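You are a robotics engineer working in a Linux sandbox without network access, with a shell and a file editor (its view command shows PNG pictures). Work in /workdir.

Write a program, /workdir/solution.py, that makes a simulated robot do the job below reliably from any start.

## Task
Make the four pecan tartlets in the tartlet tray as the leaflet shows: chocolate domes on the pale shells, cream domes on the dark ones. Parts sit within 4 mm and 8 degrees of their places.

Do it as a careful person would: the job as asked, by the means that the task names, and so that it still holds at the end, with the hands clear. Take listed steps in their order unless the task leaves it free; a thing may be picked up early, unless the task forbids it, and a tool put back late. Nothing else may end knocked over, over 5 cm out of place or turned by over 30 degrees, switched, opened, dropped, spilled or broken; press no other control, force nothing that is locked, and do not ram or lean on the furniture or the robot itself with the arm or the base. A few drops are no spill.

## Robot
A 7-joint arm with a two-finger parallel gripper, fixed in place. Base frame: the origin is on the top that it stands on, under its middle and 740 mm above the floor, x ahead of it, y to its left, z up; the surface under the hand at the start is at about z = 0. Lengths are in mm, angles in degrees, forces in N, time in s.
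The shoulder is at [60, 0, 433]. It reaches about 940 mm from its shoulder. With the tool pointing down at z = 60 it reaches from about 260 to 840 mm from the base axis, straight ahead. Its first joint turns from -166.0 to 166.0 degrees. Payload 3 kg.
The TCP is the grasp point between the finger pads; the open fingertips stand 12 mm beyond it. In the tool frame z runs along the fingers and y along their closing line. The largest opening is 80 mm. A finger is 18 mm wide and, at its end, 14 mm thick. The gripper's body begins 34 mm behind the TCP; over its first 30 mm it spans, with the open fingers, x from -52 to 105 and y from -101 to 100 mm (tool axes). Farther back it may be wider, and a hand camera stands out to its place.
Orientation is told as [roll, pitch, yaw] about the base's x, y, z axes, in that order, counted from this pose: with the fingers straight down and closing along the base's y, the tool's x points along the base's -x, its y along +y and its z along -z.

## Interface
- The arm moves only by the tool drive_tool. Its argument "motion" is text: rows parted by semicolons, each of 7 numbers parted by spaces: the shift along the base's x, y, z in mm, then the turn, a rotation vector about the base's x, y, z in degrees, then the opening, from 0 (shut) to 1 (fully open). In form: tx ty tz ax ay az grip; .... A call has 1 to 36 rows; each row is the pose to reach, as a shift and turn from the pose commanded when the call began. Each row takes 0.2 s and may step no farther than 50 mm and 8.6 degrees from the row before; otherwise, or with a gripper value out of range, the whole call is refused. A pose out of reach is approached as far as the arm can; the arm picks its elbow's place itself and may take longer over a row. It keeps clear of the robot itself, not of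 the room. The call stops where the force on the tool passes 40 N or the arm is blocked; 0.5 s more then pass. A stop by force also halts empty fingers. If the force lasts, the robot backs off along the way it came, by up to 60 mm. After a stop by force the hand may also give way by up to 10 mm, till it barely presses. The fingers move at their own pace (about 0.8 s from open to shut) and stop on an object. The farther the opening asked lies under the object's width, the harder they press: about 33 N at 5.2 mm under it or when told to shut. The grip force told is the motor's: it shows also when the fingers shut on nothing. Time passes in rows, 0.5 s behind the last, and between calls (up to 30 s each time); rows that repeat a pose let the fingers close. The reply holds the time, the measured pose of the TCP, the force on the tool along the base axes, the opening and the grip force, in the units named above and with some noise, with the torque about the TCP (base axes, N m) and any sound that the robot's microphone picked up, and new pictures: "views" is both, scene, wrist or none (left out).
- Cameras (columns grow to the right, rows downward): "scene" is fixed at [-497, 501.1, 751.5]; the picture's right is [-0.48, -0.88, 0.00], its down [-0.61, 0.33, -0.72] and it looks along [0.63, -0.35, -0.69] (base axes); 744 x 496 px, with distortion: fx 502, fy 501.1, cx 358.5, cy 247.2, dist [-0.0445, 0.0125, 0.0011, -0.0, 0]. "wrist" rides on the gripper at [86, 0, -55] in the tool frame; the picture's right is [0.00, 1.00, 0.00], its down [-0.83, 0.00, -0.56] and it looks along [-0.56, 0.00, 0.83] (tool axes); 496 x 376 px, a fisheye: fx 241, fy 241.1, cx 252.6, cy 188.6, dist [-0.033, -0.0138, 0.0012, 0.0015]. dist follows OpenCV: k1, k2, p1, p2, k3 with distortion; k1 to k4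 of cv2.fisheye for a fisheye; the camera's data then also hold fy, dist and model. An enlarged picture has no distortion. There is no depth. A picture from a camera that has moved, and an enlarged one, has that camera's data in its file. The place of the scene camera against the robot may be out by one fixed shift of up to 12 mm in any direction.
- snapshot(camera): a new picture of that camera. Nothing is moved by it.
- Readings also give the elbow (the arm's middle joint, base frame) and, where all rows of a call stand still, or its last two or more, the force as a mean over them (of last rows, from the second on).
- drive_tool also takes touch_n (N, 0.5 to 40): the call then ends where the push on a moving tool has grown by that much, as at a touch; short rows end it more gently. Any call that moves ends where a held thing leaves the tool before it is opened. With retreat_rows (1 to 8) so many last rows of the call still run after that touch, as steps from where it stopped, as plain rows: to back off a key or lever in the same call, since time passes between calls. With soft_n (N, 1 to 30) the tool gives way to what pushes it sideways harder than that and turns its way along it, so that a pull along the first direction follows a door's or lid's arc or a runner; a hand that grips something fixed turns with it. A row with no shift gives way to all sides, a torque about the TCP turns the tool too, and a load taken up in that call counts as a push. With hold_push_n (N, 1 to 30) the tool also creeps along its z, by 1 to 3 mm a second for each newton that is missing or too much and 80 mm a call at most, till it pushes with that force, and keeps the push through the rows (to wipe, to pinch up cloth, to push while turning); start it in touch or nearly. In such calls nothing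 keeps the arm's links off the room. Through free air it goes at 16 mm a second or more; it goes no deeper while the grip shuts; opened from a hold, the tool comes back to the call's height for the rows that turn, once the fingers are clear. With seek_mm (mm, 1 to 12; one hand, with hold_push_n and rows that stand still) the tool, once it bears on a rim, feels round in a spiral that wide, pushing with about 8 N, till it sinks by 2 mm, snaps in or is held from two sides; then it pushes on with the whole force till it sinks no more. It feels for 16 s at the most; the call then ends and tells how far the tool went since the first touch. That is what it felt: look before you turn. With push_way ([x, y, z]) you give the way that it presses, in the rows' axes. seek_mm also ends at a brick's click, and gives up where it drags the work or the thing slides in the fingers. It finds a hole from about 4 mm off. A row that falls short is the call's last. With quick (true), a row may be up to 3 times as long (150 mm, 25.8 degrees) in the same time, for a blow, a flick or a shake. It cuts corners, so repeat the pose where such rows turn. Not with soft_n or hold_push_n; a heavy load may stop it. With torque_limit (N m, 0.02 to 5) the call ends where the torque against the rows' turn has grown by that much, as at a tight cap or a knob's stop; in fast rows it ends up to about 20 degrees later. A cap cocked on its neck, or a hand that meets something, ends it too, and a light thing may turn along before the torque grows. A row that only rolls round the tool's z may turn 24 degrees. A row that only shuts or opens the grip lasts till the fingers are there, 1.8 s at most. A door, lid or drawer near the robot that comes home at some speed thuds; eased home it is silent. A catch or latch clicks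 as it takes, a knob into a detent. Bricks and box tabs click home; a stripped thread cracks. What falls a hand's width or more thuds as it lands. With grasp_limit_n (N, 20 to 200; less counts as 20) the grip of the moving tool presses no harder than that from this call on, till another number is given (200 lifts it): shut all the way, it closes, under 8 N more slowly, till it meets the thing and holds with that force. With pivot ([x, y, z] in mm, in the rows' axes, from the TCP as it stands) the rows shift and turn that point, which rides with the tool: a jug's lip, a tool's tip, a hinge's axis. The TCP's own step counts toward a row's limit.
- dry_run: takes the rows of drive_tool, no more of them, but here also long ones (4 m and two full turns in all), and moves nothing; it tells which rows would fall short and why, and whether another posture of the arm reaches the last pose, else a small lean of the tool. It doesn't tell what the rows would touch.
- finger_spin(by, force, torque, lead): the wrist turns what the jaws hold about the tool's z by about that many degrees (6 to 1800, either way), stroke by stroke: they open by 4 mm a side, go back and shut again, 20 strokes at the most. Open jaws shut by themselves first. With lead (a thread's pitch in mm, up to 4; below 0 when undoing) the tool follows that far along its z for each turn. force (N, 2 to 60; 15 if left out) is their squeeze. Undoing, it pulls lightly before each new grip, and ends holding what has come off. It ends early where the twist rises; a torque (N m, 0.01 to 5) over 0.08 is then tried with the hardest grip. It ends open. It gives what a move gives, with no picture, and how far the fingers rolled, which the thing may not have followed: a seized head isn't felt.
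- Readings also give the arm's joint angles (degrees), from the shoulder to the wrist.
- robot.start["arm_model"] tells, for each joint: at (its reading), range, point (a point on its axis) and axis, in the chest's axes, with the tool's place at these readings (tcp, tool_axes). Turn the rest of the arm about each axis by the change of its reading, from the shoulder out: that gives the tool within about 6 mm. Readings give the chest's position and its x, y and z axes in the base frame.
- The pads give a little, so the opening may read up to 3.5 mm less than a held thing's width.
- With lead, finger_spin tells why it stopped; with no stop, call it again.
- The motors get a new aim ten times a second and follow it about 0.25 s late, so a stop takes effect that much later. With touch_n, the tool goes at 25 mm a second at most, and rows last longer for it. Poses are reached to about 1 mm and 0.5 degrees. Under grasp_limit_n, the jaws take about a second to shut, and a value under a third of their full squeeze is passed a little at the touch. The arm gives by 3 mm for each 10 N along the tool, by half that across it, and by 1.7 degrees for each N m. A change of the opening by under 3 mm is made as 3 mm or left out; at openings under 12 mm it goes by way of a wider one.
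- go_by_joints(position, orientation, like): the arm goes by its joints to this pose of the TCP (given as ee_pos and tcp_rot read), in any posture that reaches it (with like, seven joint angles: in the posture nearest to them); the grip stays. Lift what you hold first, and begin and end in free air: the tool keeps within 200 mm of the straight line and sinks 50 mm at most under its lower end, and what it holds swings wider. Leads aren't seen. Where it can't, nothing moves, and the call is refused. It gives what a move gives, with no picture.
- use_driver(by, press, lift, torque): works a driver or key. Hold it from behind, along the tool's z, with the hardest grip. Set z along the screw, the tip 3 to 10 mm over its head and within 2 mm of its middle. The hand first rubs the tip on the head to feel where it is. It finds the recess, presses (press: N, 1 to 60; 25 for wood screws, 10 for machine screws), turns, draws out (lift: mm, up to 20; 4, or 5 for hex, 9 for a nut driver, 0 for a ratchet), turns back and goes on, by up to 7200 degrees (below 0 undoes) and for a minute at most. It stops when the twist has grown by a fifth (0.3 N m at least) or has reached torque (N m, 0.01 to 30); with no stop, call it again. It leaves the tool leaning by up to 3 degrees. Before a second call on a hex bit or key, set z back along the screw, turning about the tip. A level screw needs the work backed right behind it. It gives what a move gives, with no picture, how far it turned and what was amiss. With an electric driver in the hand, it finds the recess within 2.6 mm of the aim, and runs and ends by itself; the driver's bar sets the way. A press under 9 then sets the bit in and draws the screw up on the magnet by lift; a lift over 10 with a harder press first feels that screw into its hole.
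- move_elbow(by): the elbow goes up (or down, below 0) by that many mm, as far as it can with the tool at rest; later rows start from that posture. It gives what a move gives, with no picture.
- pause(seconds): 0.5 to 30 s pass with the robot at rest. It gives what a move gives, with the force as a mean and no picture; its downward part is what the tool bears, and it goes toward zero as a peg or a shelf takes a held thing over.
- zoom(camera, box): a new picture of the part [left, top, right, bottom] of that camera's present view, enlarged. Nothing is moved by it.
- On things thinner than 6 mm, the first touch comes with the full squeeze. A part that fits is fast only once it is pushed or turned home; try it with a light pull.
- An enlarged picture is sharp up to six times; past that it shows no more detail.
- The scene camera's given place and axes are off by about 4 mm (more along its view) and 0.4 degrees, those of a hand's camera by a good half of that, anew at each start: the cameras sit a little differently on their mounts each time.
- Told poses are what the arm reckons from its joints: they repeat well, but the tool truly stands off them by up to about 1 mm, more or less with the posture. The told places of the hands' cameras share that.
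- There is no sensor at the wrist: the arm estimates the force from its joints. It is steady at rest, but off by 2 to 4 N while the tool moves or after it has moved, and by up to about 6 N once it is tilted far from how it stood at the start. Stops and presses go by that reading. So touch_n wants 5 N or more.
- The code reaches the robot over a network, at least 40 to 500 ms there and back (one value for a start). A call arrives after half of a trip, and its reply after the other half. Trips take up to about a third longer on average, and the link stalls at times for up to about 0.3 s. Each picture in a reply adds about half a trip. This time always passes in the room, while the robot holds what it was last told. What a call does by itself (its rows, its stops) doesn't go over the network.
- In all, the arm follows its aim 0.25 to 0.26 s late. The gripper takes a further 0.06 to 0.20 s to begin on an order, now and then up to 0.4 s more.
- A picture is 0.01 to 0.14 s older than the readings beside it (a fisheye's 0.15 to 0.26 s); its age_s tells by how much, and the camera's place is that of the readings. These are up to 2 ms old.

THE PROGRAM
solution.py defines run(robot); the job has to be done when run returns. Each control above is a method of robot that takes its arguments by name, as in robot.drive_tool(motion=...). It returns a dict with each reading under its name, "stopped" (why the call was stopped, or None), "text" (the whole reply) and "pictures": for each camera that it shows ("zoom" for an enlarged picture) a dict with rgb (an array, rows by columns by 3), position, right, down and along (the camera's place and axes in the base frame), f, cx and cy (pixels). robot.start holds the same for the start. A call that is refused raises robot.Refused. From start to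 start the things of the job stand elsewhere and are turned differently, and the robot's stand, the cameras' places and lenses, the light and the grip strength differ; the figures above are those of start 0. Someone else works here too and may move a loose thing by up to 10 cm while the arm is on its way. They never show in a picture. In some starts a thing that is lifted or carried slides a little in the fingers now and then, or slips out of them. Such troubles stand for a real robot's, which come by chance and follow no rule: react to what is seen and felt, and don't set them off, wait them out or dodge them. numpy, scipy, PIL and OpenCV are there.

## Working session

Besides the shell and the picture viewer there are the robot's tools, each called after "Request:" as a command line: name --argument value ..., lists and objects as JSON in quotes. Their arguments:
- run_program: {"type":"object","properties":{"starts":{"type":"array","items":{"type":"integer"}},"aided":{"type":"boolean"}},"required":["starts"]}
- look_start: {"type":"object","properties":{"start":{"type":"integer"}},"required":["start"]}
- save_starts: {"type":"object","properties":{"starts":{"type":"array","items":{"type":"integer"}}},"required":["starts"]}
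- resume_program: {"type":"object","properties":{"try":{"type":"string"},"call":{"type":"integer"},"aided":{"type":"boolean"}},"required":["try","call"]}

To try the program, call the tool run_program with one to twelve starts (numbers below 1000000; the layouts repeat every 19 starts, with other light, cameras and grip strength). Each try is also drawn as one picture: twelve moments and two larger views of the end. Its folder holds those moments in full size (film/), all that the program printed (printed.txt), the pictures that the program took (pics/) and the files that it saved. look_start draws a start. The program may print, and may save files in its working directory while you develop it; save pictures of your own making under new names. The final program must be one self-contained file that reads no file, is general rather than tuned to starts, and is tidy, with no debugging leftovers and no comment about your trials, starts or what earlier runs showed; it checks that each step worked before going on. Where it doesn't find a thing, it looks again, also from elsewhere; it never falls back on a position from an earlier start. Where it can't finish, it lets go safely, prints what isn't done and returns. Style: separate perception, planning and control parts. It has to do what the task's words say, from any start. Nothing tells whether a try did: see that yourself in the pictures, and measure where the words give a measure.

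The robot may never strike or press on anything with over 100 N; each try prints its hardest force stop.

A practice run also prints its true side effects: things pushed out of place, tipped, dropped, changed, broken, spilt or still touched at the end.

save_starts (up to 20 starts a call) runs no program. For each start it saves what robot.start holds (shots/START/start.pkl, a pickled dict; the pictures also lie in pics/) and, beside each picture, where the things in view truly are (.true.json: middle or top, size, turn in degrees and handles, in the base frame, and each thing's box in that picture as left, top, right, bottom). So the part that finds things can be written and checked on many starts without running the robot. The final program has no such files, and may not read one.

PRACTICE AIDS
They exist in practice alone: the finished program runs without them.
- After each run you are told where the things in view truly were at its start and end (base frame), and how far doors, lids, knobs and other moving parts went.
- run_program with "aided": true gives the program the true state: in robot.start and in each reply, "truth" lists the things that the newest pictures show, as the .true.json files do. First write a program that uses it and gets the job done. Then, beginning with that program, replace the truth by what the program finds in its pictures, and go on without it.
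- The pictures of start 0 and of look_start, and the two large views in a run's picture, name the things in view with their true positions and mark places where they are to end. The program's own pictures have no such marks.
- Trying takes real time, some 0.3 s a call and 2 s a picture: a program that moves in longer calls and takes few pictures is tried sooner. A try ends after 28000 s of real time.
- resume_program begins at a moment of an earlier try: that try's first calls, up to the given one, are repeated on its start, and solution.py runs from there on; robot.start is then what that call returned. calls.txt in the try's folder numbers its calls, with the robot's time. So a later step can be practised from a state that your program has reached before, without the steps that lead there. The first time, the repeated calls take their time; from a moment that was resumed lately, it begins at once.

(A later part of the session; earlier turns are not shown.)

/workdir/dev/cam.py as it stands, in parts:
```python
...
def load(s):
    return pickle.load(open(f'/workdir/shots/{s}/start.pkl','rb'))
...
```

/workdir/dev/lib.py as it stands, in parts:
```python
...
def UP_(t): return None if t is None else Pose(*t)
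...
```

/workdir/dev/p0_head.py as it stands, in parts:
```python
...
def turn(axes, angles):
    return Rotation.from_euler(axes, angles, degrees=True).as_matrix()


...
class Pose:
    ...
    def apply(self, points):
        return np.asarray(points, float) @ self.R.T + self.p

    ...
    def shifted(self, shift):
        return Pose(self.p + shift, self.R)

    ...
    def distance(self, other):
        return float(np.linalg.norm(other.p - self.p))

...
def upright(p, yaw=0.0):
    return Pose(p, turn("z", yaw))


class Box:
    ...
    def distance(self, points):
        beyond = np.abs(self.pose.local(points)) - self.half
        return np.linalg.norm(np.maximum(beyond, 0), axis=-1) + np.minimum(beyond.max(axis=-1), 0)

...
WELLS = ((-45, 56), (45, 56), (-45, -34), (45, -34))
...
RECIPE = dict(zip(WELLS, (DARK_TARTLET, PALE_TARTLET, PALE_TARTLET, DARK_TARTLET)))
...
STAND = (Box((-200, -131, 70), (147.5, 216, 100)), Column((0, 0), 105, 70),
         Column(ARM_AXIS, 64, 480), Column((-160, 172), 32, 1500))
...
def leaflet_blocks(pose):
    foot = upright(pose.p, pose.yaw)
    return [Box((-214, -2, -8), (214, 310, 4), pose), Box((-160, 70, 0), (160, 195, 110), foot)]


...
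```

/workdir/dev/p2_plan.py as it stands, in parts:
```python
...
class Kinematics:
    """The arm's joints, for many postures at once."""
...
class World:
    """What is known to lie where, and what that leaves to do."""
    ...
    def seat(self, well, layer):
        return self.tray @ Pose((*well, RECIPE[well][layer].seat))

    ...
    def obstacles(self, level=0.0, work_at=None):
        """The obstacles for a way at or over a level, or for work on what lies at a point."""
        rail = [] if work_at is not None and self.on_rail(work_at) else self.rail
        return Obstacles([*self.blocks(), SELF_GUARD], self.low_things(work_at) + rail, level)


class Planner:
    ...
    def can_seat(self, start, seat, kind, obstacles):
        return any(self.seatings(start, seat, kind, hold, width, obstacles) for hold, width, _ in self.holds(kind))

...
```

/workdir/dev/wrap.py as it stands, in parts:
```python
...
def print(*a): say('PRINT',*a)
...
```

```bash
cd /workdir/dev; sed -n 1,16p ../runs/026_start20/log.txt | cut -c1-130; cat > t_seat2.py <<'E'
from lib import *
rows=[]
for d in sorted(glob.glob('/workdir/runs/02[3-9]_*/log.pkl')+glob.glob('/workdir/runs/031_*/log.pkl')):
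    log=pickle.load(open(d,'rb'));V=[e for e in log if e['t']=='view' and e.get('tray') is not None and e.get('leaflet') is not None]
    if V: rows.append((int(d.split('start')[1].split('/')[0])%19,V[0]))
start=pickle.load(open(glob.glob('/workdir/shots/*/start.pkl')[0],'rb'));K=Kinematics(start);PL=Planner(K);q0=np.array(start['joint angles'])
def bad(W):
    o=[]
    for w in WELLS:
        for L,k in enumerate(RECIPE[w]):
            W.layers={x:L for x in WELLS};seat=W.seat(w,L)
            if not PL.can_seat(q0,seat,k,W.obstacles(work_at=seat.p)): o.append((L,np.int32(seat.p[:2]).tolist()))
    return o
rng=np.random.default_rng(0);D=dict(rows)
W=World();e=D[1];W.leaflet=UP_(e['leaflet']);W.tray=upright([256,59,0],UP_(e['tray']).yaw);print('seen case',bad(W))
tot=n=0
for s,e in sorted(D.items()):
    T=UP_(e['tray']);res=[]
    for a in range(0,360,45):
        W=World();W.leaflet=UP_(e['leaflet']);W.tray=T.shifted(turn('z',a)[:,0]*80)
        pts=W.tray.apply([(x,y,5) for x in np.linspace(-90,90,5) for y in np.linspace(-101,101,5)])
        if np.linalg.norm(W.tray.p)<250 or min(b.distance(pts).min() for b in [STAND[1]]+leaflet_blocks(W.leaflet))<5: continue
        b=bad(W);tot+=1;n+=bool(b);res.append('%d:%s'%(a,''.join(str(x[0]) for x in b) or 'ok'))
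    print(s,np.int32(T.p[:2]),*res,flush=True)
print(n,tot)
E
time python t_seat2.py
```

```text
[20] SURVEY tray [326.2   3.6   0. ] -130.2 mount [0. 0. 0.] loose 16
[34] tray sup 1.00 share 0.97 [328.    3.3   0.1] -130.4
[34] MOUNT [0.2, 1.52, 2.0, 0.08, -0.17, 0.11]
[38] locate 1 sup 0.93/0.93 at [477.8 115.2   8.1] tilt 0.9 d 5.1/0.9 err [0.7 0.3 1.6] T 0  
[38] == grasps dark shell [478. 115.   6.] 854 [ 27  34  -4 145  20  -7  20] lean 8 w 57 cost 2.9
[41] locate 2 sup 0.97/1.00 at [477.1 115.6   6.9] tilt 0.7 d 1.2/0.7 err [0.2 0.5 0.4] T 0  
[43] locate 3 sup 0.98/0.99 at [477.  115.6   6.6] tilt 0.7 d 0.6/0.7 err [0.1 0.6 0.1] T 0  
[49] GRIP True 56.4>56.3/1.8
[51] watch_load 1 sup 0.94/0.94 at [476.6 115.2  41.5] tilt 1.1 d 0.5/1.1 err [-0.3  0.1 -0.1] T 0  F0.9
[51] seatings [272.9  -8.9   7.5] 66 [ 15  32   1 153 125  -1  52] cost 1.5
[55] watch_load 1 sup 0.93/0.93 at [273.4  -9.   41.7] tilt 1.4 d 0.7/0.9 err [ 1.3 -0.2  1.2] T 0  F1.0
[56] tray sup 0.25 share 0.50 [325.6   2.6  -0. ] -129.3
[61] PRINT the tray is not where it was
[62] watch_load 1 sup 0.89/0.89 at [384.7 -95.2 268.2] tilt 33.9 d 0.4/0.2 err [-0.6  0.3  2.1] T 32  F0.9
[62] seatings [200.7  46.2   7.5] 0
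[62] seatings [200.7  46.2   7.5] 0
seen case [(3, [200, 46])]
0 [256 145] 0:ok 45:ok 90:ok 135:13 270:3 315:ok
1 [326   3] 0:ok 45:ok 90:ok 135:ok 225:ok 270:ok 315:ok
2 [313 127] 90:ok 135:ok 180:ok 225:ok 270:ok 315:ok
3 [233 142] 0:ok 45:ok 90:ok 135:0123 315:ok
4 [367 -36] 45:ok 90:ok 135:ok 180:ok 225:ok 315:ok
5 [237 129] 45:ok 90:ok 135:30123 315:ok
6 [273 221] 90:ok 135:ok 180:0123 225:ok 270:ok
7 [273  26] 45:ok 90:ok 270:ok 315:ok
8 [269 142] 45:ok 90:ok 135:ok 270:ok 315:ok
9 [243 175] 0:ok 45:ok 90:ok 135:0123 270:ok 315:ok
10 [ 439 -289] 0:ok 45:ok 90:ok 135:ok 180:ok 225:ok 270:ok 315:ok
11 [301 135] 45:ok 90:ok 135:ok 180:ok 225:ok 270:ok 315:ok
12 [271 174] 45:ok 90:ok 135:ok 180:30123 270:ok 315:ok
13 [347 -18] 0:ok 45:ok 90:ok 135:ok 180:ok 225:ok 270:ok
14 [327   1] 0:ok 45:ok 90:ok 135:ok 225:ok 270:ok 315:ok
16 [232 121] 0:ok 45:ok 90:ok 135:130123 315:ok
17 [222 132] 0:ok 45:ok 90:ok 135:30123 315:ok
18 [365 -52] 0:ok 45:ok 90:ok 135:ok 180:ok 225:ok 270:ok
9 106
real	1m27.673s
user	1m26.363s
sys	0m0.090s
```

```bash
cd /workdir; wc -l dev/p*.py; cat dev/build.sh
```

```text
  341 dev/p0_head.py
  398 dev/p1_see.py
  545 dev/p2_plan.py
  664 dev/p3_job.py
   20 dev/plate.py
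 1968 total
#!/bin/bash
cd /workdir
if [ "$1" = final ]; then cat dev/p[0-3]_*.py > solution.py; else cat dev/p[0-3]_*.py dev/wrap.py $1 > solution.py; fi
python -m py_compile solution.py
```

```bash
cd /workdir; cat dev/p0_head.py dev/p3_job.py
```

```text
"""Assemble four pecan tartlets in the tartlet tray, in the order of the leaflet.

Lengths are in mm, angles in degrees and forces in N, in the robot's base frame.
The parts of this file: models of the things, perception, planning, control, and the job.
"""
import copy
import itertools
from dataclasses import dataclass, field, replace

import cv2
import numpy as np
from scipy import ndimage
from scipy.linalg import block_diag
from scipy.optimize import least_squares
from scipy.spatial.transform import Rotation

# ----------------------------------------------------------------------------------------------
# Geometry and models of the things
# ----------------------------------------------------------------------------------------------

UP = np.array([0.0, 0.0, 1.0])
TOOL_DOWN = np.diag([-1.0, 1.0, -1.0])


def unit(vectors):
    return vectors / np.maximum(np.linalg.norm(vectors, axis=-1, keepdims=True), 1e-9)


def turn(axes, angles):
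    return Rotation.from_euler(axes, angles, degrees=True).as_matrix()


def angle_between(a, b):
    return np.degrees(np.arccos(np.clip(np.sum(unit(a) * unit(b), axis=-1), -1, 1)))


def circle(count):
    angles = np.arange(count) * 2 * np.pi / count
    return np.stack([np.cos(angles), np.sin(angles), np.zeros(count)], axis=1)


class Pose:
    """A rigid placement: origin p and axes R (as columns)."""

    def __init__(self, p=(0, 0, 0), R=None):
        self.p = np.array(p, float)
        self.R = np.eye(3) if R is None else np.array(R, float)

    def __matmul__(self, other):
        return Pose(self.apply(other.p), self.R @ other.R)

    def apply(self, points):
        return np.asarray(points, float) @ self.R.T + self.p

    def local(self, points):
        return (np.asarray(points, float) - self.p) @ self.R

    def inverse(self):
        return Pose(-self.p @ self.R, self.R.T)

    def shifted(self, shift):
        return Pose(self.p + shift, self.R)

    def nudged(self, step):
        """The pose after a shift step[:3] and a turn step[3:] about its own origin."""
        return Pose(self.p + step[:3], Rotation.from_rotvec(step[3:], degrees=True).as_matrix() @ self.R)

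    def swung(self, pivot, rotation):
        """The pose after a turn, given as a rotation vector, about a point."""
        return Pose(pivot).nudged(np.r_[0, 0, 0, rotation]) @ self.shifted(-pivot)

    def step_to(self, other):
        return np.r_[other.p - self.p, Rotation.from_matrix(other.R @ self.R.T).as_rotvec(degrees=True)]

    def distance(self, other):
        return float(np.linalg.norm(other.p - self.p))

    def angle(self, other):
        return float(np.linalg.norm(self.step_to(other)[3:]))

    @property
    def tilt(self):
        return float(angle_between(self.R[:, 2], UP))

    @property
    def yaw(self):
        return float(np.degrees(np.arctan2(self.R[1, 0], self.R[0, 0])))


def upright(p, yaw=0.0):
    return Pose(p, turn("z", yaw))


class Box:
    """A block between two corners in the frame of a pose."""

    def __init__(self, low, high, pose=None):
        low, high = np.minimum(low, high), np.maximum(low, high)
        self.pose = (pose or Pose()) @ Pose((low + high) / 2)
        self.half = (high - low) / 2

    def distance(self, points):
        beyond = np.abs(self.pose.local(points)) - self.half
        return np.linalg.norm(np.maximum(beyond, 0), axis=-1) + np.minimum(beyond.max(axis=-1), 0)

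    def hides(self, eye, points):
        start = self.pose.local(eye)
        way = self.pose.local(points) - start
        way = np.where(np.abs(way) < 1e-6, 1e-6, way)
        a, b = (-self.half - start) / way, (self.half - start) / way
        enter, leave = np.minimum(a, b).max(axis=-1), np.maximum(a, b).min(axis=-1)
        return (enter < leave) & (enter < 1) & (leave > 0)


class Column:
    """An upright cylinder that stands on the table."""

    def __init__(self, centre, radius, top):
        self.centre, self.radius, self.top = np.array(centre[:2], float), radius, top

    def distance(self, points):
        side = np.linalg.norm(points[..., :2] - self.centre, axis=-1) - self.radius
        above = points[..., 2] - self.top
        return np.hypot(np.maximum(side, 0), np.maximum(above, 0)) + np.minimum(np.maximum(side, above), 0)

    def hides(self, eye, points):
        way = points - eye
        low = np.clip((self.top - eye[2]) / np.minimum(way[..., 2], -1e-6), 0, None)
        nearest = way[..., :2] @ (self.centre - eye[:2]) / np.maximum(np.sum(way[..., :2] ** 2, axis=-1), 1e-6)
        share = np.clip(nearest, np.minimum(low, 1), 1)[..., None]
        return (low < 1) & (np.linalg.norm(eye[:2] + share * way[..., :2] - self.centre, axis=-1) < self.radius)


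class Solid:
    """A convex part whose origin is the middle of its underside.

    It is given by round rings (radius, height) or by blunt ovals (half length, half width, height),
    and may bear marks on its top.
    """

    def __init__(self, rings, edge, bluntness=0.0, marks=None):
        self.marks, self.backdrops = marks, []
        self.round = len(rings[0]) == 2
        self.radius = max(ring[0] for ring in rings)
        self.half_width = max(ring[-2] for ring in rings)
        self.height = rings[-1][-1]
        self.edge = np.array(edge, float)
        section = np.sign(circle(60)) * np.abs(circle(60)) ** (1 - bluntness)
        self.points = np.vstack([section * [ring[0], ring[-2], 0] + ring[-1] * UP for ring in rings])

    def against(self, backdrops):
        """The same solid with other edges where blocks show behind it: (block, edge), the farthest first."""
        other = copy.copy(self)
        other.backdrops = backdrops
        return other

    def edges(self, eye, points):
        """The edge to expect at points just outside the silhouette."""
        edges, behind = np.broadcast_to(self.edge, points.shape), points + 80 * unit(points - eye)
        for block, edge in self.backdrops:
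            edges = np.where(block.hides(eye, behind)[..., None], edge, edges)
        return edges

    def silhouette(self, eye):
        """Points round the solid as seen from an eye in its frame, and the directions along and out at each."""
        along = unit(self.points.mean(axis=0) - eye)
        right = unit(np.cross(along, np.eye(3)[np.argmin(np.abs(along))]))
        plane = np.array([right, np.cross(along, right)])
        rays = self.points - eye
        flat = rays @ plane.T / (rays @ along)[:, None]
        hull = cv2.convexHull(np.float32(flat * 1000), returnPoints=False)[:, 0]
        hull = np.r_[hull, hull[0]]
        length = np.r_[0, np.cumsum(np.linalg.norm(np.diff(flat[hull], axis=0), axis=1))]
        at = np.linspace(0, length[-1], 96, endpoint=False)
        points = np.stack([np.interp(at, length, column) for column in self.points[hull].T], axis=1)
        tangents = np.roll(points, -1, axis=0) - np.roll(points, 1, axis=0)
        out = unit(np.cross(tangents, points - eye))
        return points, tangents, out * np.sign(np.sum(out * (points - self.points.mean(axis=0)), axis=1))[:, None]

    def outline(self, pose, eye):
        """The silhouette and the marks that show, with the edge to expect at each point."""
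        points, tangents, out = self.silhouette(pose.local(eye))
        outline = points, tangents, out, self.edges(eye, pose.apply(points + 0.5 * out))
        if self.marks and angle_between(pose.local(eye) - self.height / 2 * UP, UP) < 50:
            return [np.concatenate(pair) for pair in zip(outline, self.marks)]
        return outline


class Drawing:
    """Flat convex patches, each given by its corners and by how its colour differs from that around it."""

    def __init__(self, patches, spacing):
        rows = []
        for corners, edge in patches:
            corners = np.array(corners, float)
            for a, b in zip(corners, np.roll(corners, -1, axis=0)):
                out = unit(np.cross(b - a, UP))
                out *= np.sign(out @ (a - corners.mean(axis=0)))
                shares = np.linspace(0, 1, int(np.linalg.norm(b - a) / spacing) + 2)[1:-1]
                rows += [(a + share * (b - a), b - a, out, edge) for share in shares]
        self.samples = [np.array(column, float) for column in zip(*rows)]

    def outline(self, pose, eye):
        return self.samples


def rectangle(left, right, near, far, z=0.0):
    return [(left, near, z), (right, near, z), (right, far, z), (left, far, z)]


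# Colours are (log brightness, log red over blue, log green over magenta). An edge is told by weights
# on the colour just inside less the colour just outside.
TRAY_HALF = (90.0, 101.0)
TRAY_TOP = 15.0
TRAY_COLOUR = (-0.55, -0.5, 0.15)
WELLS = ((-45, 56), (45, 56), (-45, -34), (45, -34))


class TrayShape(Drawing):
    """The tray's top: its rim, its wells and its label, which lies along the side at -y."""

    def __init__(self):
        x, y = TRAY_HALF
        super().__init__([(rectangle(-x, x, -y, y, TRAY_TOP), (0, -1.5, 2.0)),
                          (rectangle(-80.4, 80.4, -96.5, -73.7, TRAY_TOP), (0.5, 1.0, -1.0))]
                         + [((*well, TRAY_TOP) + 27.5 * circle(26), (-1.0, 0, 0)) for well in WELLS], spacing=6)

    def outline(self, pose, eye):
        """Without the stretches of the rim where a side of the tray shows."""
        points, _, out, _ = self.samples
        on_rim = np.any(np.abs(points[:, :2]) > np.array(TRAY_HALF) - 0.1, axis=1)
        clear = ~on_rim | (np.sum(out * (pose.local(eye) - points), axis=1) < 0)
        return [column[clear] for column in self.samples]


@dataclass(frozen=True, eq=False)
class Kind:
    name: str
    shape: Solid
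    colour: tuple       # against the table
    patch: float        # radius of the patch of that colour
    spread: tuple       # of the colour and of that radius, from view to view
    grips: tuple        # (turn of the closing line from the part's y, width between the pads)
    tip_height: float   # of the fingertips over the part's underside
    hold_height: float  # of the line where the pads bear
    seat: float         # height of the underside in the finished tartlet
    tip_limit: float    # how far over the seat the fingertips have to stay


SHELL_RINGS = [(23.3, 0), (28.1, 18), (28.1, 19)]
FILLING_RINGS = [(20.3, 0), (23.8, 13.5), (22.6, 15)]
DOME_RINGS = [(20.4, 0), (21.1, 1), (21.1, 9), (20.7, 11), (20.3, 13), (19, 15), (17.6, 16.5), (13, 18)]
GLOSSY_DOME_RINGS = [(radius - 0.4, height) for radius, height in DOME_RINGS]  # its rim mirrors the backdrop
PECAN_RINGS = [(13.8, 7.7, 0), (15.7, 9.7, 2), (16.3, 10, 4.5), (14.5, 9.5, 7), (11.3, 5.3, 9), (8.8, 2.4, 10)]
PECAN_RIDGE = [np.array(column, float) for column in zip(*(
    ((x, 2.3 * side, 7.3), (1, 0, 0), (0, side, 0), (0.6, 0, 0)) for x in range(-11, 12, 2) for side in (-1, 1)))]

SHELL = dict(grips=((0, 57),), tip_height=10.5, hold_height=18, seat=7.5, tip_limit=9)
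DOME = dict(grips=((0, 42),), tip_height=3.5, hold_height=8, seat=26, tip_limit=2)
PALE_SHELL = Kind("pale shell", Solid(SHELL_RINGS, (0, 1.0, 0)),
                  (-0.39, 0.76, 0.10), 29.5, (0.28, 0.13, 0.025, 2.0), **SHELL)
DARK_SHELL = Kind("dark shell", Solid(SHELL_RINGS, (-0.4, 1.0, -1.5)),
                  (-1.22, 0.43, -0.09), 28.0, (0.25, 0.11, 0.025, 2.0), **SHELL)
FILLING = Kind("filling disc", Solid(FILLING_RINGS, (0, 1.0, 0)),
               (-0.48, 0.92, 0.06), 24.5, (0.25, 0.19, 0.04, 2.0),
               grips=((0, 47.3),), tip_height=10, hold_height=14, seat=11.5, tip_limit=16)
CREAM_DOME = Kind("cream dome", Solid(DOME_RINGS, (0.3, 3.0, 3.0)),
                  (0.17, 0.20, 0.04), 19.6, (0.2, 0.055, 0.02, 2.2), **DOME)
CHOCOLATE_DOME = Kind("chocolate dome", Solid(GLOSSY_DOME_RINGS, (-0.8, 0, -2.0)),
                      (-1.0, 0.15, -0.08), 17.0, (0.22, 0.07, 0.02, 3.2), **DOME)
PECAN = Kind("pecan half", Solid(PECAN_RINGS, (-0.3, 1.0, -1.5), 0.25, PECAN_RIDGE),
             (-1.0, 0.65, -0.13), 11.0, (0.25, 0.13, 0.028, 2.0),
             grips=((0, 20.4), (90, 32.8)), tip_height=0.8, hold_height=4, seat=44, tip_limit=0.8)
KINDS = (PALE_SHELL, DARK_SHELL, FILLING, CREAM_DOME, CHOCOLATE_DOME, PECAN)

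# The leaflet's tartlets, from the bottom up, by their wells in the tray's frame; pecans lie along its x.
DARK_TARTLET = (DARK_SHELL, FILLING, CREAM_DOME, PECAN)
PALE_TARTLET = (PALE_SHELL, FILLING, CHOCOLATE_DOME, PECAN)
RECIPE = dict(zip(WELLS, (DARK_TARTLET, PALE_TARTLET, PALE_TARTLET, DARK_TARTLET)))

TRAY = TrayShape()
BOARD_TOP = 6.0
RAIL_TOP = 14.0
RAIL_LENGTH = 300.0  # it bears the pecans, evenly spaced

# The leaflet's frame lies on its sheet, in the middle of the lower edge, with y up the sheet.
LEAFLET_SLOPE = 60.0
LEAFLET_PANELS = (rectangle(80, 172, 16, 124),
                  [(-93, 42, 0), (7, 24, 0), (46, 108, 0), (-53, 125, 0)],
                  [(-194, 180, 0), (-125, 166, 0), (-103, 226, 0), (-171, 234, 0)])
LEAFLET = Drawing([(panel, (-0.3, -1.0, 1.0)) for panel in LEAFLET_PANELS], spacing=8)

# The robot's own stand: plate, pedestal, first link and post.
ARM_AXIS = np.array([60.0, 0.0, 0.0])
STAND = (Box((-200, -131, 70), (147.5, 216, 100)), Column((0, 0), 105, 70),
         Column(ARM_AXIS, 64, 480), Column((-160, 172), 32, 1500))
SELF_GUARD = Column(ARM_AXIS, 91, 200)  # where the robot will not take its hand


@dataclass(eq=False)
class Part:
    kind: Kind
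    pose: Pose
    doubtful: bool = False
    face_down: bool = False
    setbacks: list = field(default_factory=list)  # the tool's poses where a step with this part failed

    @property
    def middle(self):
        return self.pose.apply(self.kind.shape.height / 2 * UP)

    @property
    def overturned(self):
        return self.face_down or self.pose.tilt > 60

    def rolled(self, angle):
        """The part's pose after a turn about its length."""
        return self.pose.swung(self.middle, angle * self.pose.R[:, 0])

    def column(self, wider=0.0, lower=0.0):
        top = self.pose.apply(self.kind.shape.points)[:, 2].max()
        return Column(self.middle, self.kind.shape.radius + wider, top - lower)


def leaflet_blocks(pose):
    foot = upright(pose.p, pose.yaw)
    return [Box((-214, -2, -8), (214, 310, 4), pose), Box((-160, 70, 0), (160, 195, 110), foot)]


def azimuth(point):
    return np.degrees(np.arctan2(point[..., 1] - ARM_AXIS[1], point[..., 0] - ARM_AXIS[0]))


def reach(point):
    return np.linalg.norm((point - ARM_AXIS)[..., :2], axis=-1)


def around_arm(radius, angle, z):
    return ARM_AXIS + turn("z", angle) @ [radius, 0, z]



# ----------------------------------------------------------------------------------------------
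# Control
# ----------------------------------------------------------------------------------------------

class Trouble(Exception):
    """A step did not work out."""


class OutOfReach(Trouble):
    """The arm cannot get there."""


class Arm:
    """The robot's moves and its grip."""

    ROW_TIME = 0.2
    TOUCH = 8.0
    PRESS = 12.0
    LIGHT_HOLD = 1.1

    def __init__(self, robot):
        self.robot = robot
< truncated lines 365-693 >
...iddle) else 10
        fit = self.fit(part, views, shift=6, tilt=tilt)
        if min(fit.latest, fit.merit) < support:
            raise Trouble(f"a {part.kind.name} is not where it was seen")
        part.pose = self.world.settled(fit.pose)

    def inspect(self, well, part):
        """Look down on a part that should be the next layer of a well, and count it if it sits there.

        What seems amiss is looked at from a second side as well.
        """
        views = []
        for _ in range(2):
            self.mover.look_at(part.middle, 190, apart_from=[self.eyes.tool(view) for view in views])
            self.check_tray()
            views.append(self.eyes.of_part(part))
            views[-1].play /= 5
            fit = self.fit(part, views, shift=3, tilt=6)
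            fault = self.world.fault(well, replace(part, pose=fit.pose))
            found = max(fit.latest, fit.support) > 0.6
            if found and not fault:
                self.world.count_in(well, part)
                return
        if not found:
            self.world.loose.remove(part)
            raise Trouble(f"a {part.kind.name} is not on its seat")
        part.pose = fit.pose
        raise Trouble(f"a {part.kind.name} {fault}")


class Handler:
    """Takes parts and sets them down."""

    def __init__(self, mover, scout):
        self.mover, self.scout = mover, scout
        self.arm, self.eyes, self.world, self.planner = mover.arm, scout.eyes, scout.world, mover.planner

    def grasps(self, part, targets):
        """Ways to take a part, for the first of the targets that any hold allows."""
        obstacles = self.world.obstacles(work_at=part.middle)
        for target in targets:
            grasps = self.planner.grasps(self.arm.joints, part, obstacles, target, self.world.obstacles(work_at=target.p))
            if grasps:
                return grasps
        raise OutOfReach(f"found no way to take a {part.kind.name}")

    def rolls(self, part):
        """Ways to roll an overturned part where it lies; one that is face down needs level ground for that."""
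        if part.pose.tilt < 60 and (part.pose.tilt > 8 or part.pose.p[2] > BOARD_TOP + 4):
            return []
        return self.planner.rolls(self.arm.joints, part, self.world.obstacles(work_at=part.middle))

    def take(self, part, view, plan):
        """Close the fingers on a part in one of the ways that a plan gives for it, and tell which."""
        name, views = part.kind.name, [view]
        for _ in range(3):
            planned, grasps = copy.copy(part), plan(part)
            grasp = grasps[self.mover.travel_to_one([grasp.joints for grasp in grasps])]
            views.append(self.eyes.of_part(part))
            self.scout.locate(part, views)
            if planned.pose.distance(part.pose) < 5 and planned.pose.angle(part.pose) < 6:
                break
        else:
            raise Trouble(f"the views of a {name} do not agree")
        self.arm.opening = grasp.width + FINGER_PLAY
        goal, over = planned.pose @ grasp.hold, (part.kind.shape.height - part.kind.tip_height + 7) * UP
        if self.arm.slide(goal.shifted(part.middle - planned.middle + over)) > 3:
            raise Trouble(f"could not come at a {name}")
        self.scout.locate(part, views + [self.eyes.of_part(part)])
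        if self.arm.slide(goal.shifted(part.middle - planned.middle), speed=10, feeling=True) > 2.5:
            raise Trouble(f"the fingers met something at a {name}")
        if self.arm.stopped:
            self.arm.slide(self.arm.pose.shifted(0.8 * UP))
        if not self.arm.grip(grasp.width):
            self.arm.let_go()
            raise Trouble(f"the fingers missed a {name}")
        return grasp

    def roll(self, part, view):
        """Turn an overturned part upright. One that is face down is stood on its end and eased over that."""
        self.take(part, view, self.rolls)
        axis, floor = -self.arm.pose.R[:, 1], part.pose.apply(part.kind.shape.points)[:, 2].min()
        swung = self.arm.pose.swung(part.middle, ROLL_ANGLE * axis).shifted((floor - part.middle[2]) * UP)
        way = ROLL_OVER_END[0 if part.pose.tilt < 60 else -1:]
        onward = np.cross(axis, UP)
        poses = [swung.shifted(distance * onward + height * UP) for distance, height in way]
        self.arm.slide(self.arm.pose.shifted(16 * UP), speed=30)
        self.arm.slide(poses[0].shifted(7 * UP))
        for pose in poses:
            self.arm.slide(pose, speed=10, feeling=True)
        self.arm.let_go()
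        part.pose, part.face_down = upright([*(part.middle + 12 * onward)[:2], floor], part.pose.yaw), False
        self.mover.withdraw()

    def pick(self, part, targets):
        """Take a part, upright if it can be turned where it lies, in a hold with which it can go on one of the targets."""
        view = self.scout.confirm(part)
        for _ in range(2):
            if part.overturned and self.rolls(part):
                self.roll(part, view)
                view = self.scout.confirm(part)
        grasp = self.take(part, view, lambda part: self.grasps(part, targets))
        pose = self.arm.pose.inverse() @ part.pose
        self.mover.load = Load(part, pose.shifted([0, -pose.apply(part.kind.hold_height * UP)[1], 0]), grasp.width)
        self.world.loose.remove(part)
        if part.pose.tilt < 1 and part.pose.p[2] <= BOARD_TOP:
            self.world.vacated.append(part.pose)
        self.mover.rise()
        self.watch_load()

    def watch_load(self):
        """See that the part is still in the fingers, and how it sits there now."""
        load, kind = self.mover.load, self.mover.load.part.kind
        view = self.eyes.of_part(Part(kind, self.arm.pose @ load.pose))
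        tool = self.eyes.tool(view)
        guess = tool @ load.pose
        if load.markings is not None and np.corrcoef(load.markings, markings(view, kind.shape, guess))[0, 1] > 0.6:
            return
        fit = fit_load(view, kind.shape, guess, tool)
        felt = np.array_equal(self.arm.last_felt, self.arm.pose.p)
        if fit.support > (0.5 if felt else 0.7) and (felt or fit.pose.distance(guess) < 4):
            load.pose = tool.inverse() @ fit.pose
            load.markings = markings(view, kind.shape, fit.pose) if kind.shape.marks else None
        elif not felt:
            self.unload(self.world.fallen(Pose(self.arm.last_felt, guess.R)))
            raise Trouble(f"a {kind.name} slipped out of the fingers")

    def unload(self, pose):
        part, self.mover.load = self.mover.load.part, None
        part.pose = pose
        self.world.loose.append(part)

    def release_pose(self, target):
        """The tool's pose, near the present one, that has the load over the target."""
        kind, hold = self.mover.load.part.kind, self.mover.load.hold
        yaw = (target.inverse() @ self.arm.pose @ hold.inverse()).yaw
        return target @ upright(release_height(kind, hold) * UP, yaw if kind.shape.round else 180 * round(yaw / 180)) @ hold

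    def seatings(self, target):
        """Ways to set the load on a target; if none has it level, those that leave it tilted."""
        load = self.mover.load
        for slack in (6, 30):
            load.slack = slack
            seatings = self.planner.seatings(self.arm.joints, target, load.part.kind, load.hold, load.width,
                                             self.world.obstacles(work_at=target.p))
            if seatings:
                break
        return seatings

    def carry(self, target):
        """Bring the load over a target. Tells whether its hold allows that."""
        for _ in range(3):
            seatings = self.seatings(target)
            if not seatings:
                return False
            try:
                self.mover.travel_to_one([seating.joints for seating in seatings])
            except OutOfReach:
                return False
            planned = self.release_pose(target)
            self.watch_load()
            if planned.distance(self.release_pose(target)) < 6 and planned.angle(self.release_pose(target)) < 7:
                break
        return True

    def set_down(self, target, leeway=4.0):
        """Lower the load on the target below it and let go."""
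        goal = self.release_pose(target)
        self.arm.slide(Pose([*goal.p[:2], max(self.arm.pose.p[2], goal.p[2])], goal.R), speed=40)
        if self.arm.slide(goal, speed=12, feeling=True) > leeway:
            self.mover.rise()
            raise Trouble(f"a {self.mover.load.part.kind.name} met something over its place")
        pose = self.arm.pose @ self.mover.load.pose
        self.arm.let_go()
        self.unload(upright([*pose.p[:2], target.p[2]], pose.yaw))
        self.mover.withdraw()

    def set_aside(self):
        """Put the load down on a spare place."""
        kind = self.mover.load.part.kind
        place = next((place for place in self.world.spare_places(kind) if self.carry(place)), None)
        if place is None:
            raise Trouble(f"found no place for a {kind.name}")
        self.set_down(place, leeway=10)

    def draw_tray_back(self):
        """Slide a tray that someone has pushed out of reach a little way towards where it stood."""
        way, self.world.tray_home = self.world.tray_home - self.world.tray.p, None
        middle = self.world.tray.apply([*np.mean(WELLS, axis=0), TRAY_TOP])
        presses = self.planner.presses(self.arm.joints, middle, self.world.obstacles())
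        goal = Pose(middle) @ presses[self.mover.travel_to_one([press.joints for press in presses])].hold
        self.arm.set_fingers(0)
        self.arm.slide(goal, speed=15, feeling=True)
        if not self.arm.stopped:
            self.arm.wipe(unit(way) * min(np.linalg.norm(way), 42))
        self.arm.slide(self.arm.pose.shifted(55 * UP), speed=40)
        self.arm.set_fingers(FULLY_OPEN)
        self.scout.find_tray_again()


class Job:
    """Works through the leaflet, and goes over a step again where it did not work out."""

    TRIES_PER_LAYER = 12

    def __init__(self, robot):
        self.arm, self.world = Arm(robot), World()
        self.eyes = Eyes(robot, self.arm, self.world)
        self.mover = Mover(self.arm, self.world, Kinematics(robot.start))
        self.scout = Scout(self.mover, self.eyes, self.world)
        self.handler = Handler(self.mover, self.scout)
        self.tries = dict.fromkeys(itertools.product(WELLS, range(len(DARK_TARTLET))), 0)

    def next_well(self):
        wells = [well for well in self.world.open_wells() if self.tries[well, self.world.layers[well]] < self.TRIES_PER_LAYER]
        return wells[0] if wells else None

    def bring(self, well, part):
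        """Bring a part onto the next seat of a well, by way of a spare place if one hold cannot do that."""
        layer = self.world.layers[well]
        if not self.mover.load:
            self.make_reachable(well, part.kind)
            self.handler.pick(part, [self.world.seat(well, layer), *self.world.spare_places(part.kind)])
        if part.face_down or not self.handler.carry(self.world.seat(well, layer)):
            self.handler.set_aside()
            return False
        self.scout.check_tray()
        self.handler.set_down(self.world.seat(well, layer))
        return True

    def make_reachable(self, well, kind):
        seat = self.world.seat(well, self.world.layers[well])
        if not self.mover.planner.can_seat(self.arm.joints, seat, kind, self.world.obstacles(work_at=seat.p)):
            if self.world.tray_home is not None and np.linalg.norm(self.world.tray_home - self.world.tray.p) > 15:
                self.handler.draw_tray_back()
            raise OutOfReach(f"the seat of a {kind.name} is out of reach")

    def add_layer(self, well, part):
        """A part that sits in its well a little amiss and cannot be taken again is left as it is."""
        in_well = not self.mover.load and self.world.well_at(part.middle) == well
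        try:
            if in_well and not self.world.fault(well, part) or self.bring(well, part):
                self.scout.inspect(well, part)
        except OutOfReach:
            if not in_well or part.overturned or part.pose.distance(self.world.seat(well, self.world.layers[well])) > 8:
                raise
            print(f"not put right: a {part.kind.name} {self.world.fault(well, part)}")
            self.world.count_in(well, part)

    def recover(self, part):
        """Get clear after a step has failed, and find the part again."""
        part.setbacks.append(self.arm.pose)
        if self.mover.load:
            self.handler.watch_load()
            return
        self.mover.withdraw()
        if part not in self.world.loose or not self.world.stack_at(part.middle):
            self.scout.search(part.kind, part.middle)

    def attempt(self, step, *arguments):
        try:
            step(*arguments)
        except (Trouble, self.arm.robot.Refused) as trouble:
            print(trouble)
            return False
        return True

    def build(self):
        while well := self.next_well():
            kind, load = self.world.next_kind(well), self.mover.load
            self.tries[well, self.world.layers[well]] += 1
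            part = load.part if load else self.world.choose(well)
            if part is None:
                self.attempt(self.scout.search, kind, self.world.tray.p)
            elif part.kind is not kind:
                self.attempt(self.handler.set_aside)
            elif not self.attempt(self.add_layer, well, part) and not self.attempt(self.recover, part):
                self.attempt(self.recover, part)

    def audit(self):
        """Look once more at the top of each tartlet; what is amiss counts as loose again."""
        for well in WELLS:
            if self.world.layers[well]:
                part = self.world.stack(well)[-1]
                self.world.layers[well] -= 1
                self.world.loose.append(part)
                self.attempt(self.scout.inspect, well, part)

    def leave(self):
        """Let go of everything and take the hand clear."""
        if self.mover.load and not self.attempt(self.handler.set_aside) and self.mover.load:
            self.arm.slide(self.arm.pose.shifted(-CARRY_LEVEL * UP), speed=15, feeling=True)
            self.mover.load = None
        self.mover.withdraw()
        if self.world.tray:
            self.mover.look_at(self.world.tray.p, 380)

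    def work(self):
        if self.attempt(self.scout.first_survey):
            any(self.attempt(self.scout.calibrate) for _ in range(3))
            for _ in range(3):
                self.build()
                self.audit()
                if not self.next_well():
                    break
        self.attempt(self.leave)
        for well, count in self.world.layers.items():
            if count < len(RECIPE[well]):
                print(f"not done at the well {well}:", ", ".join(kind.name for kind in RECIPE[well][count:]))


def run(robot):
    Job(robot).work()
```

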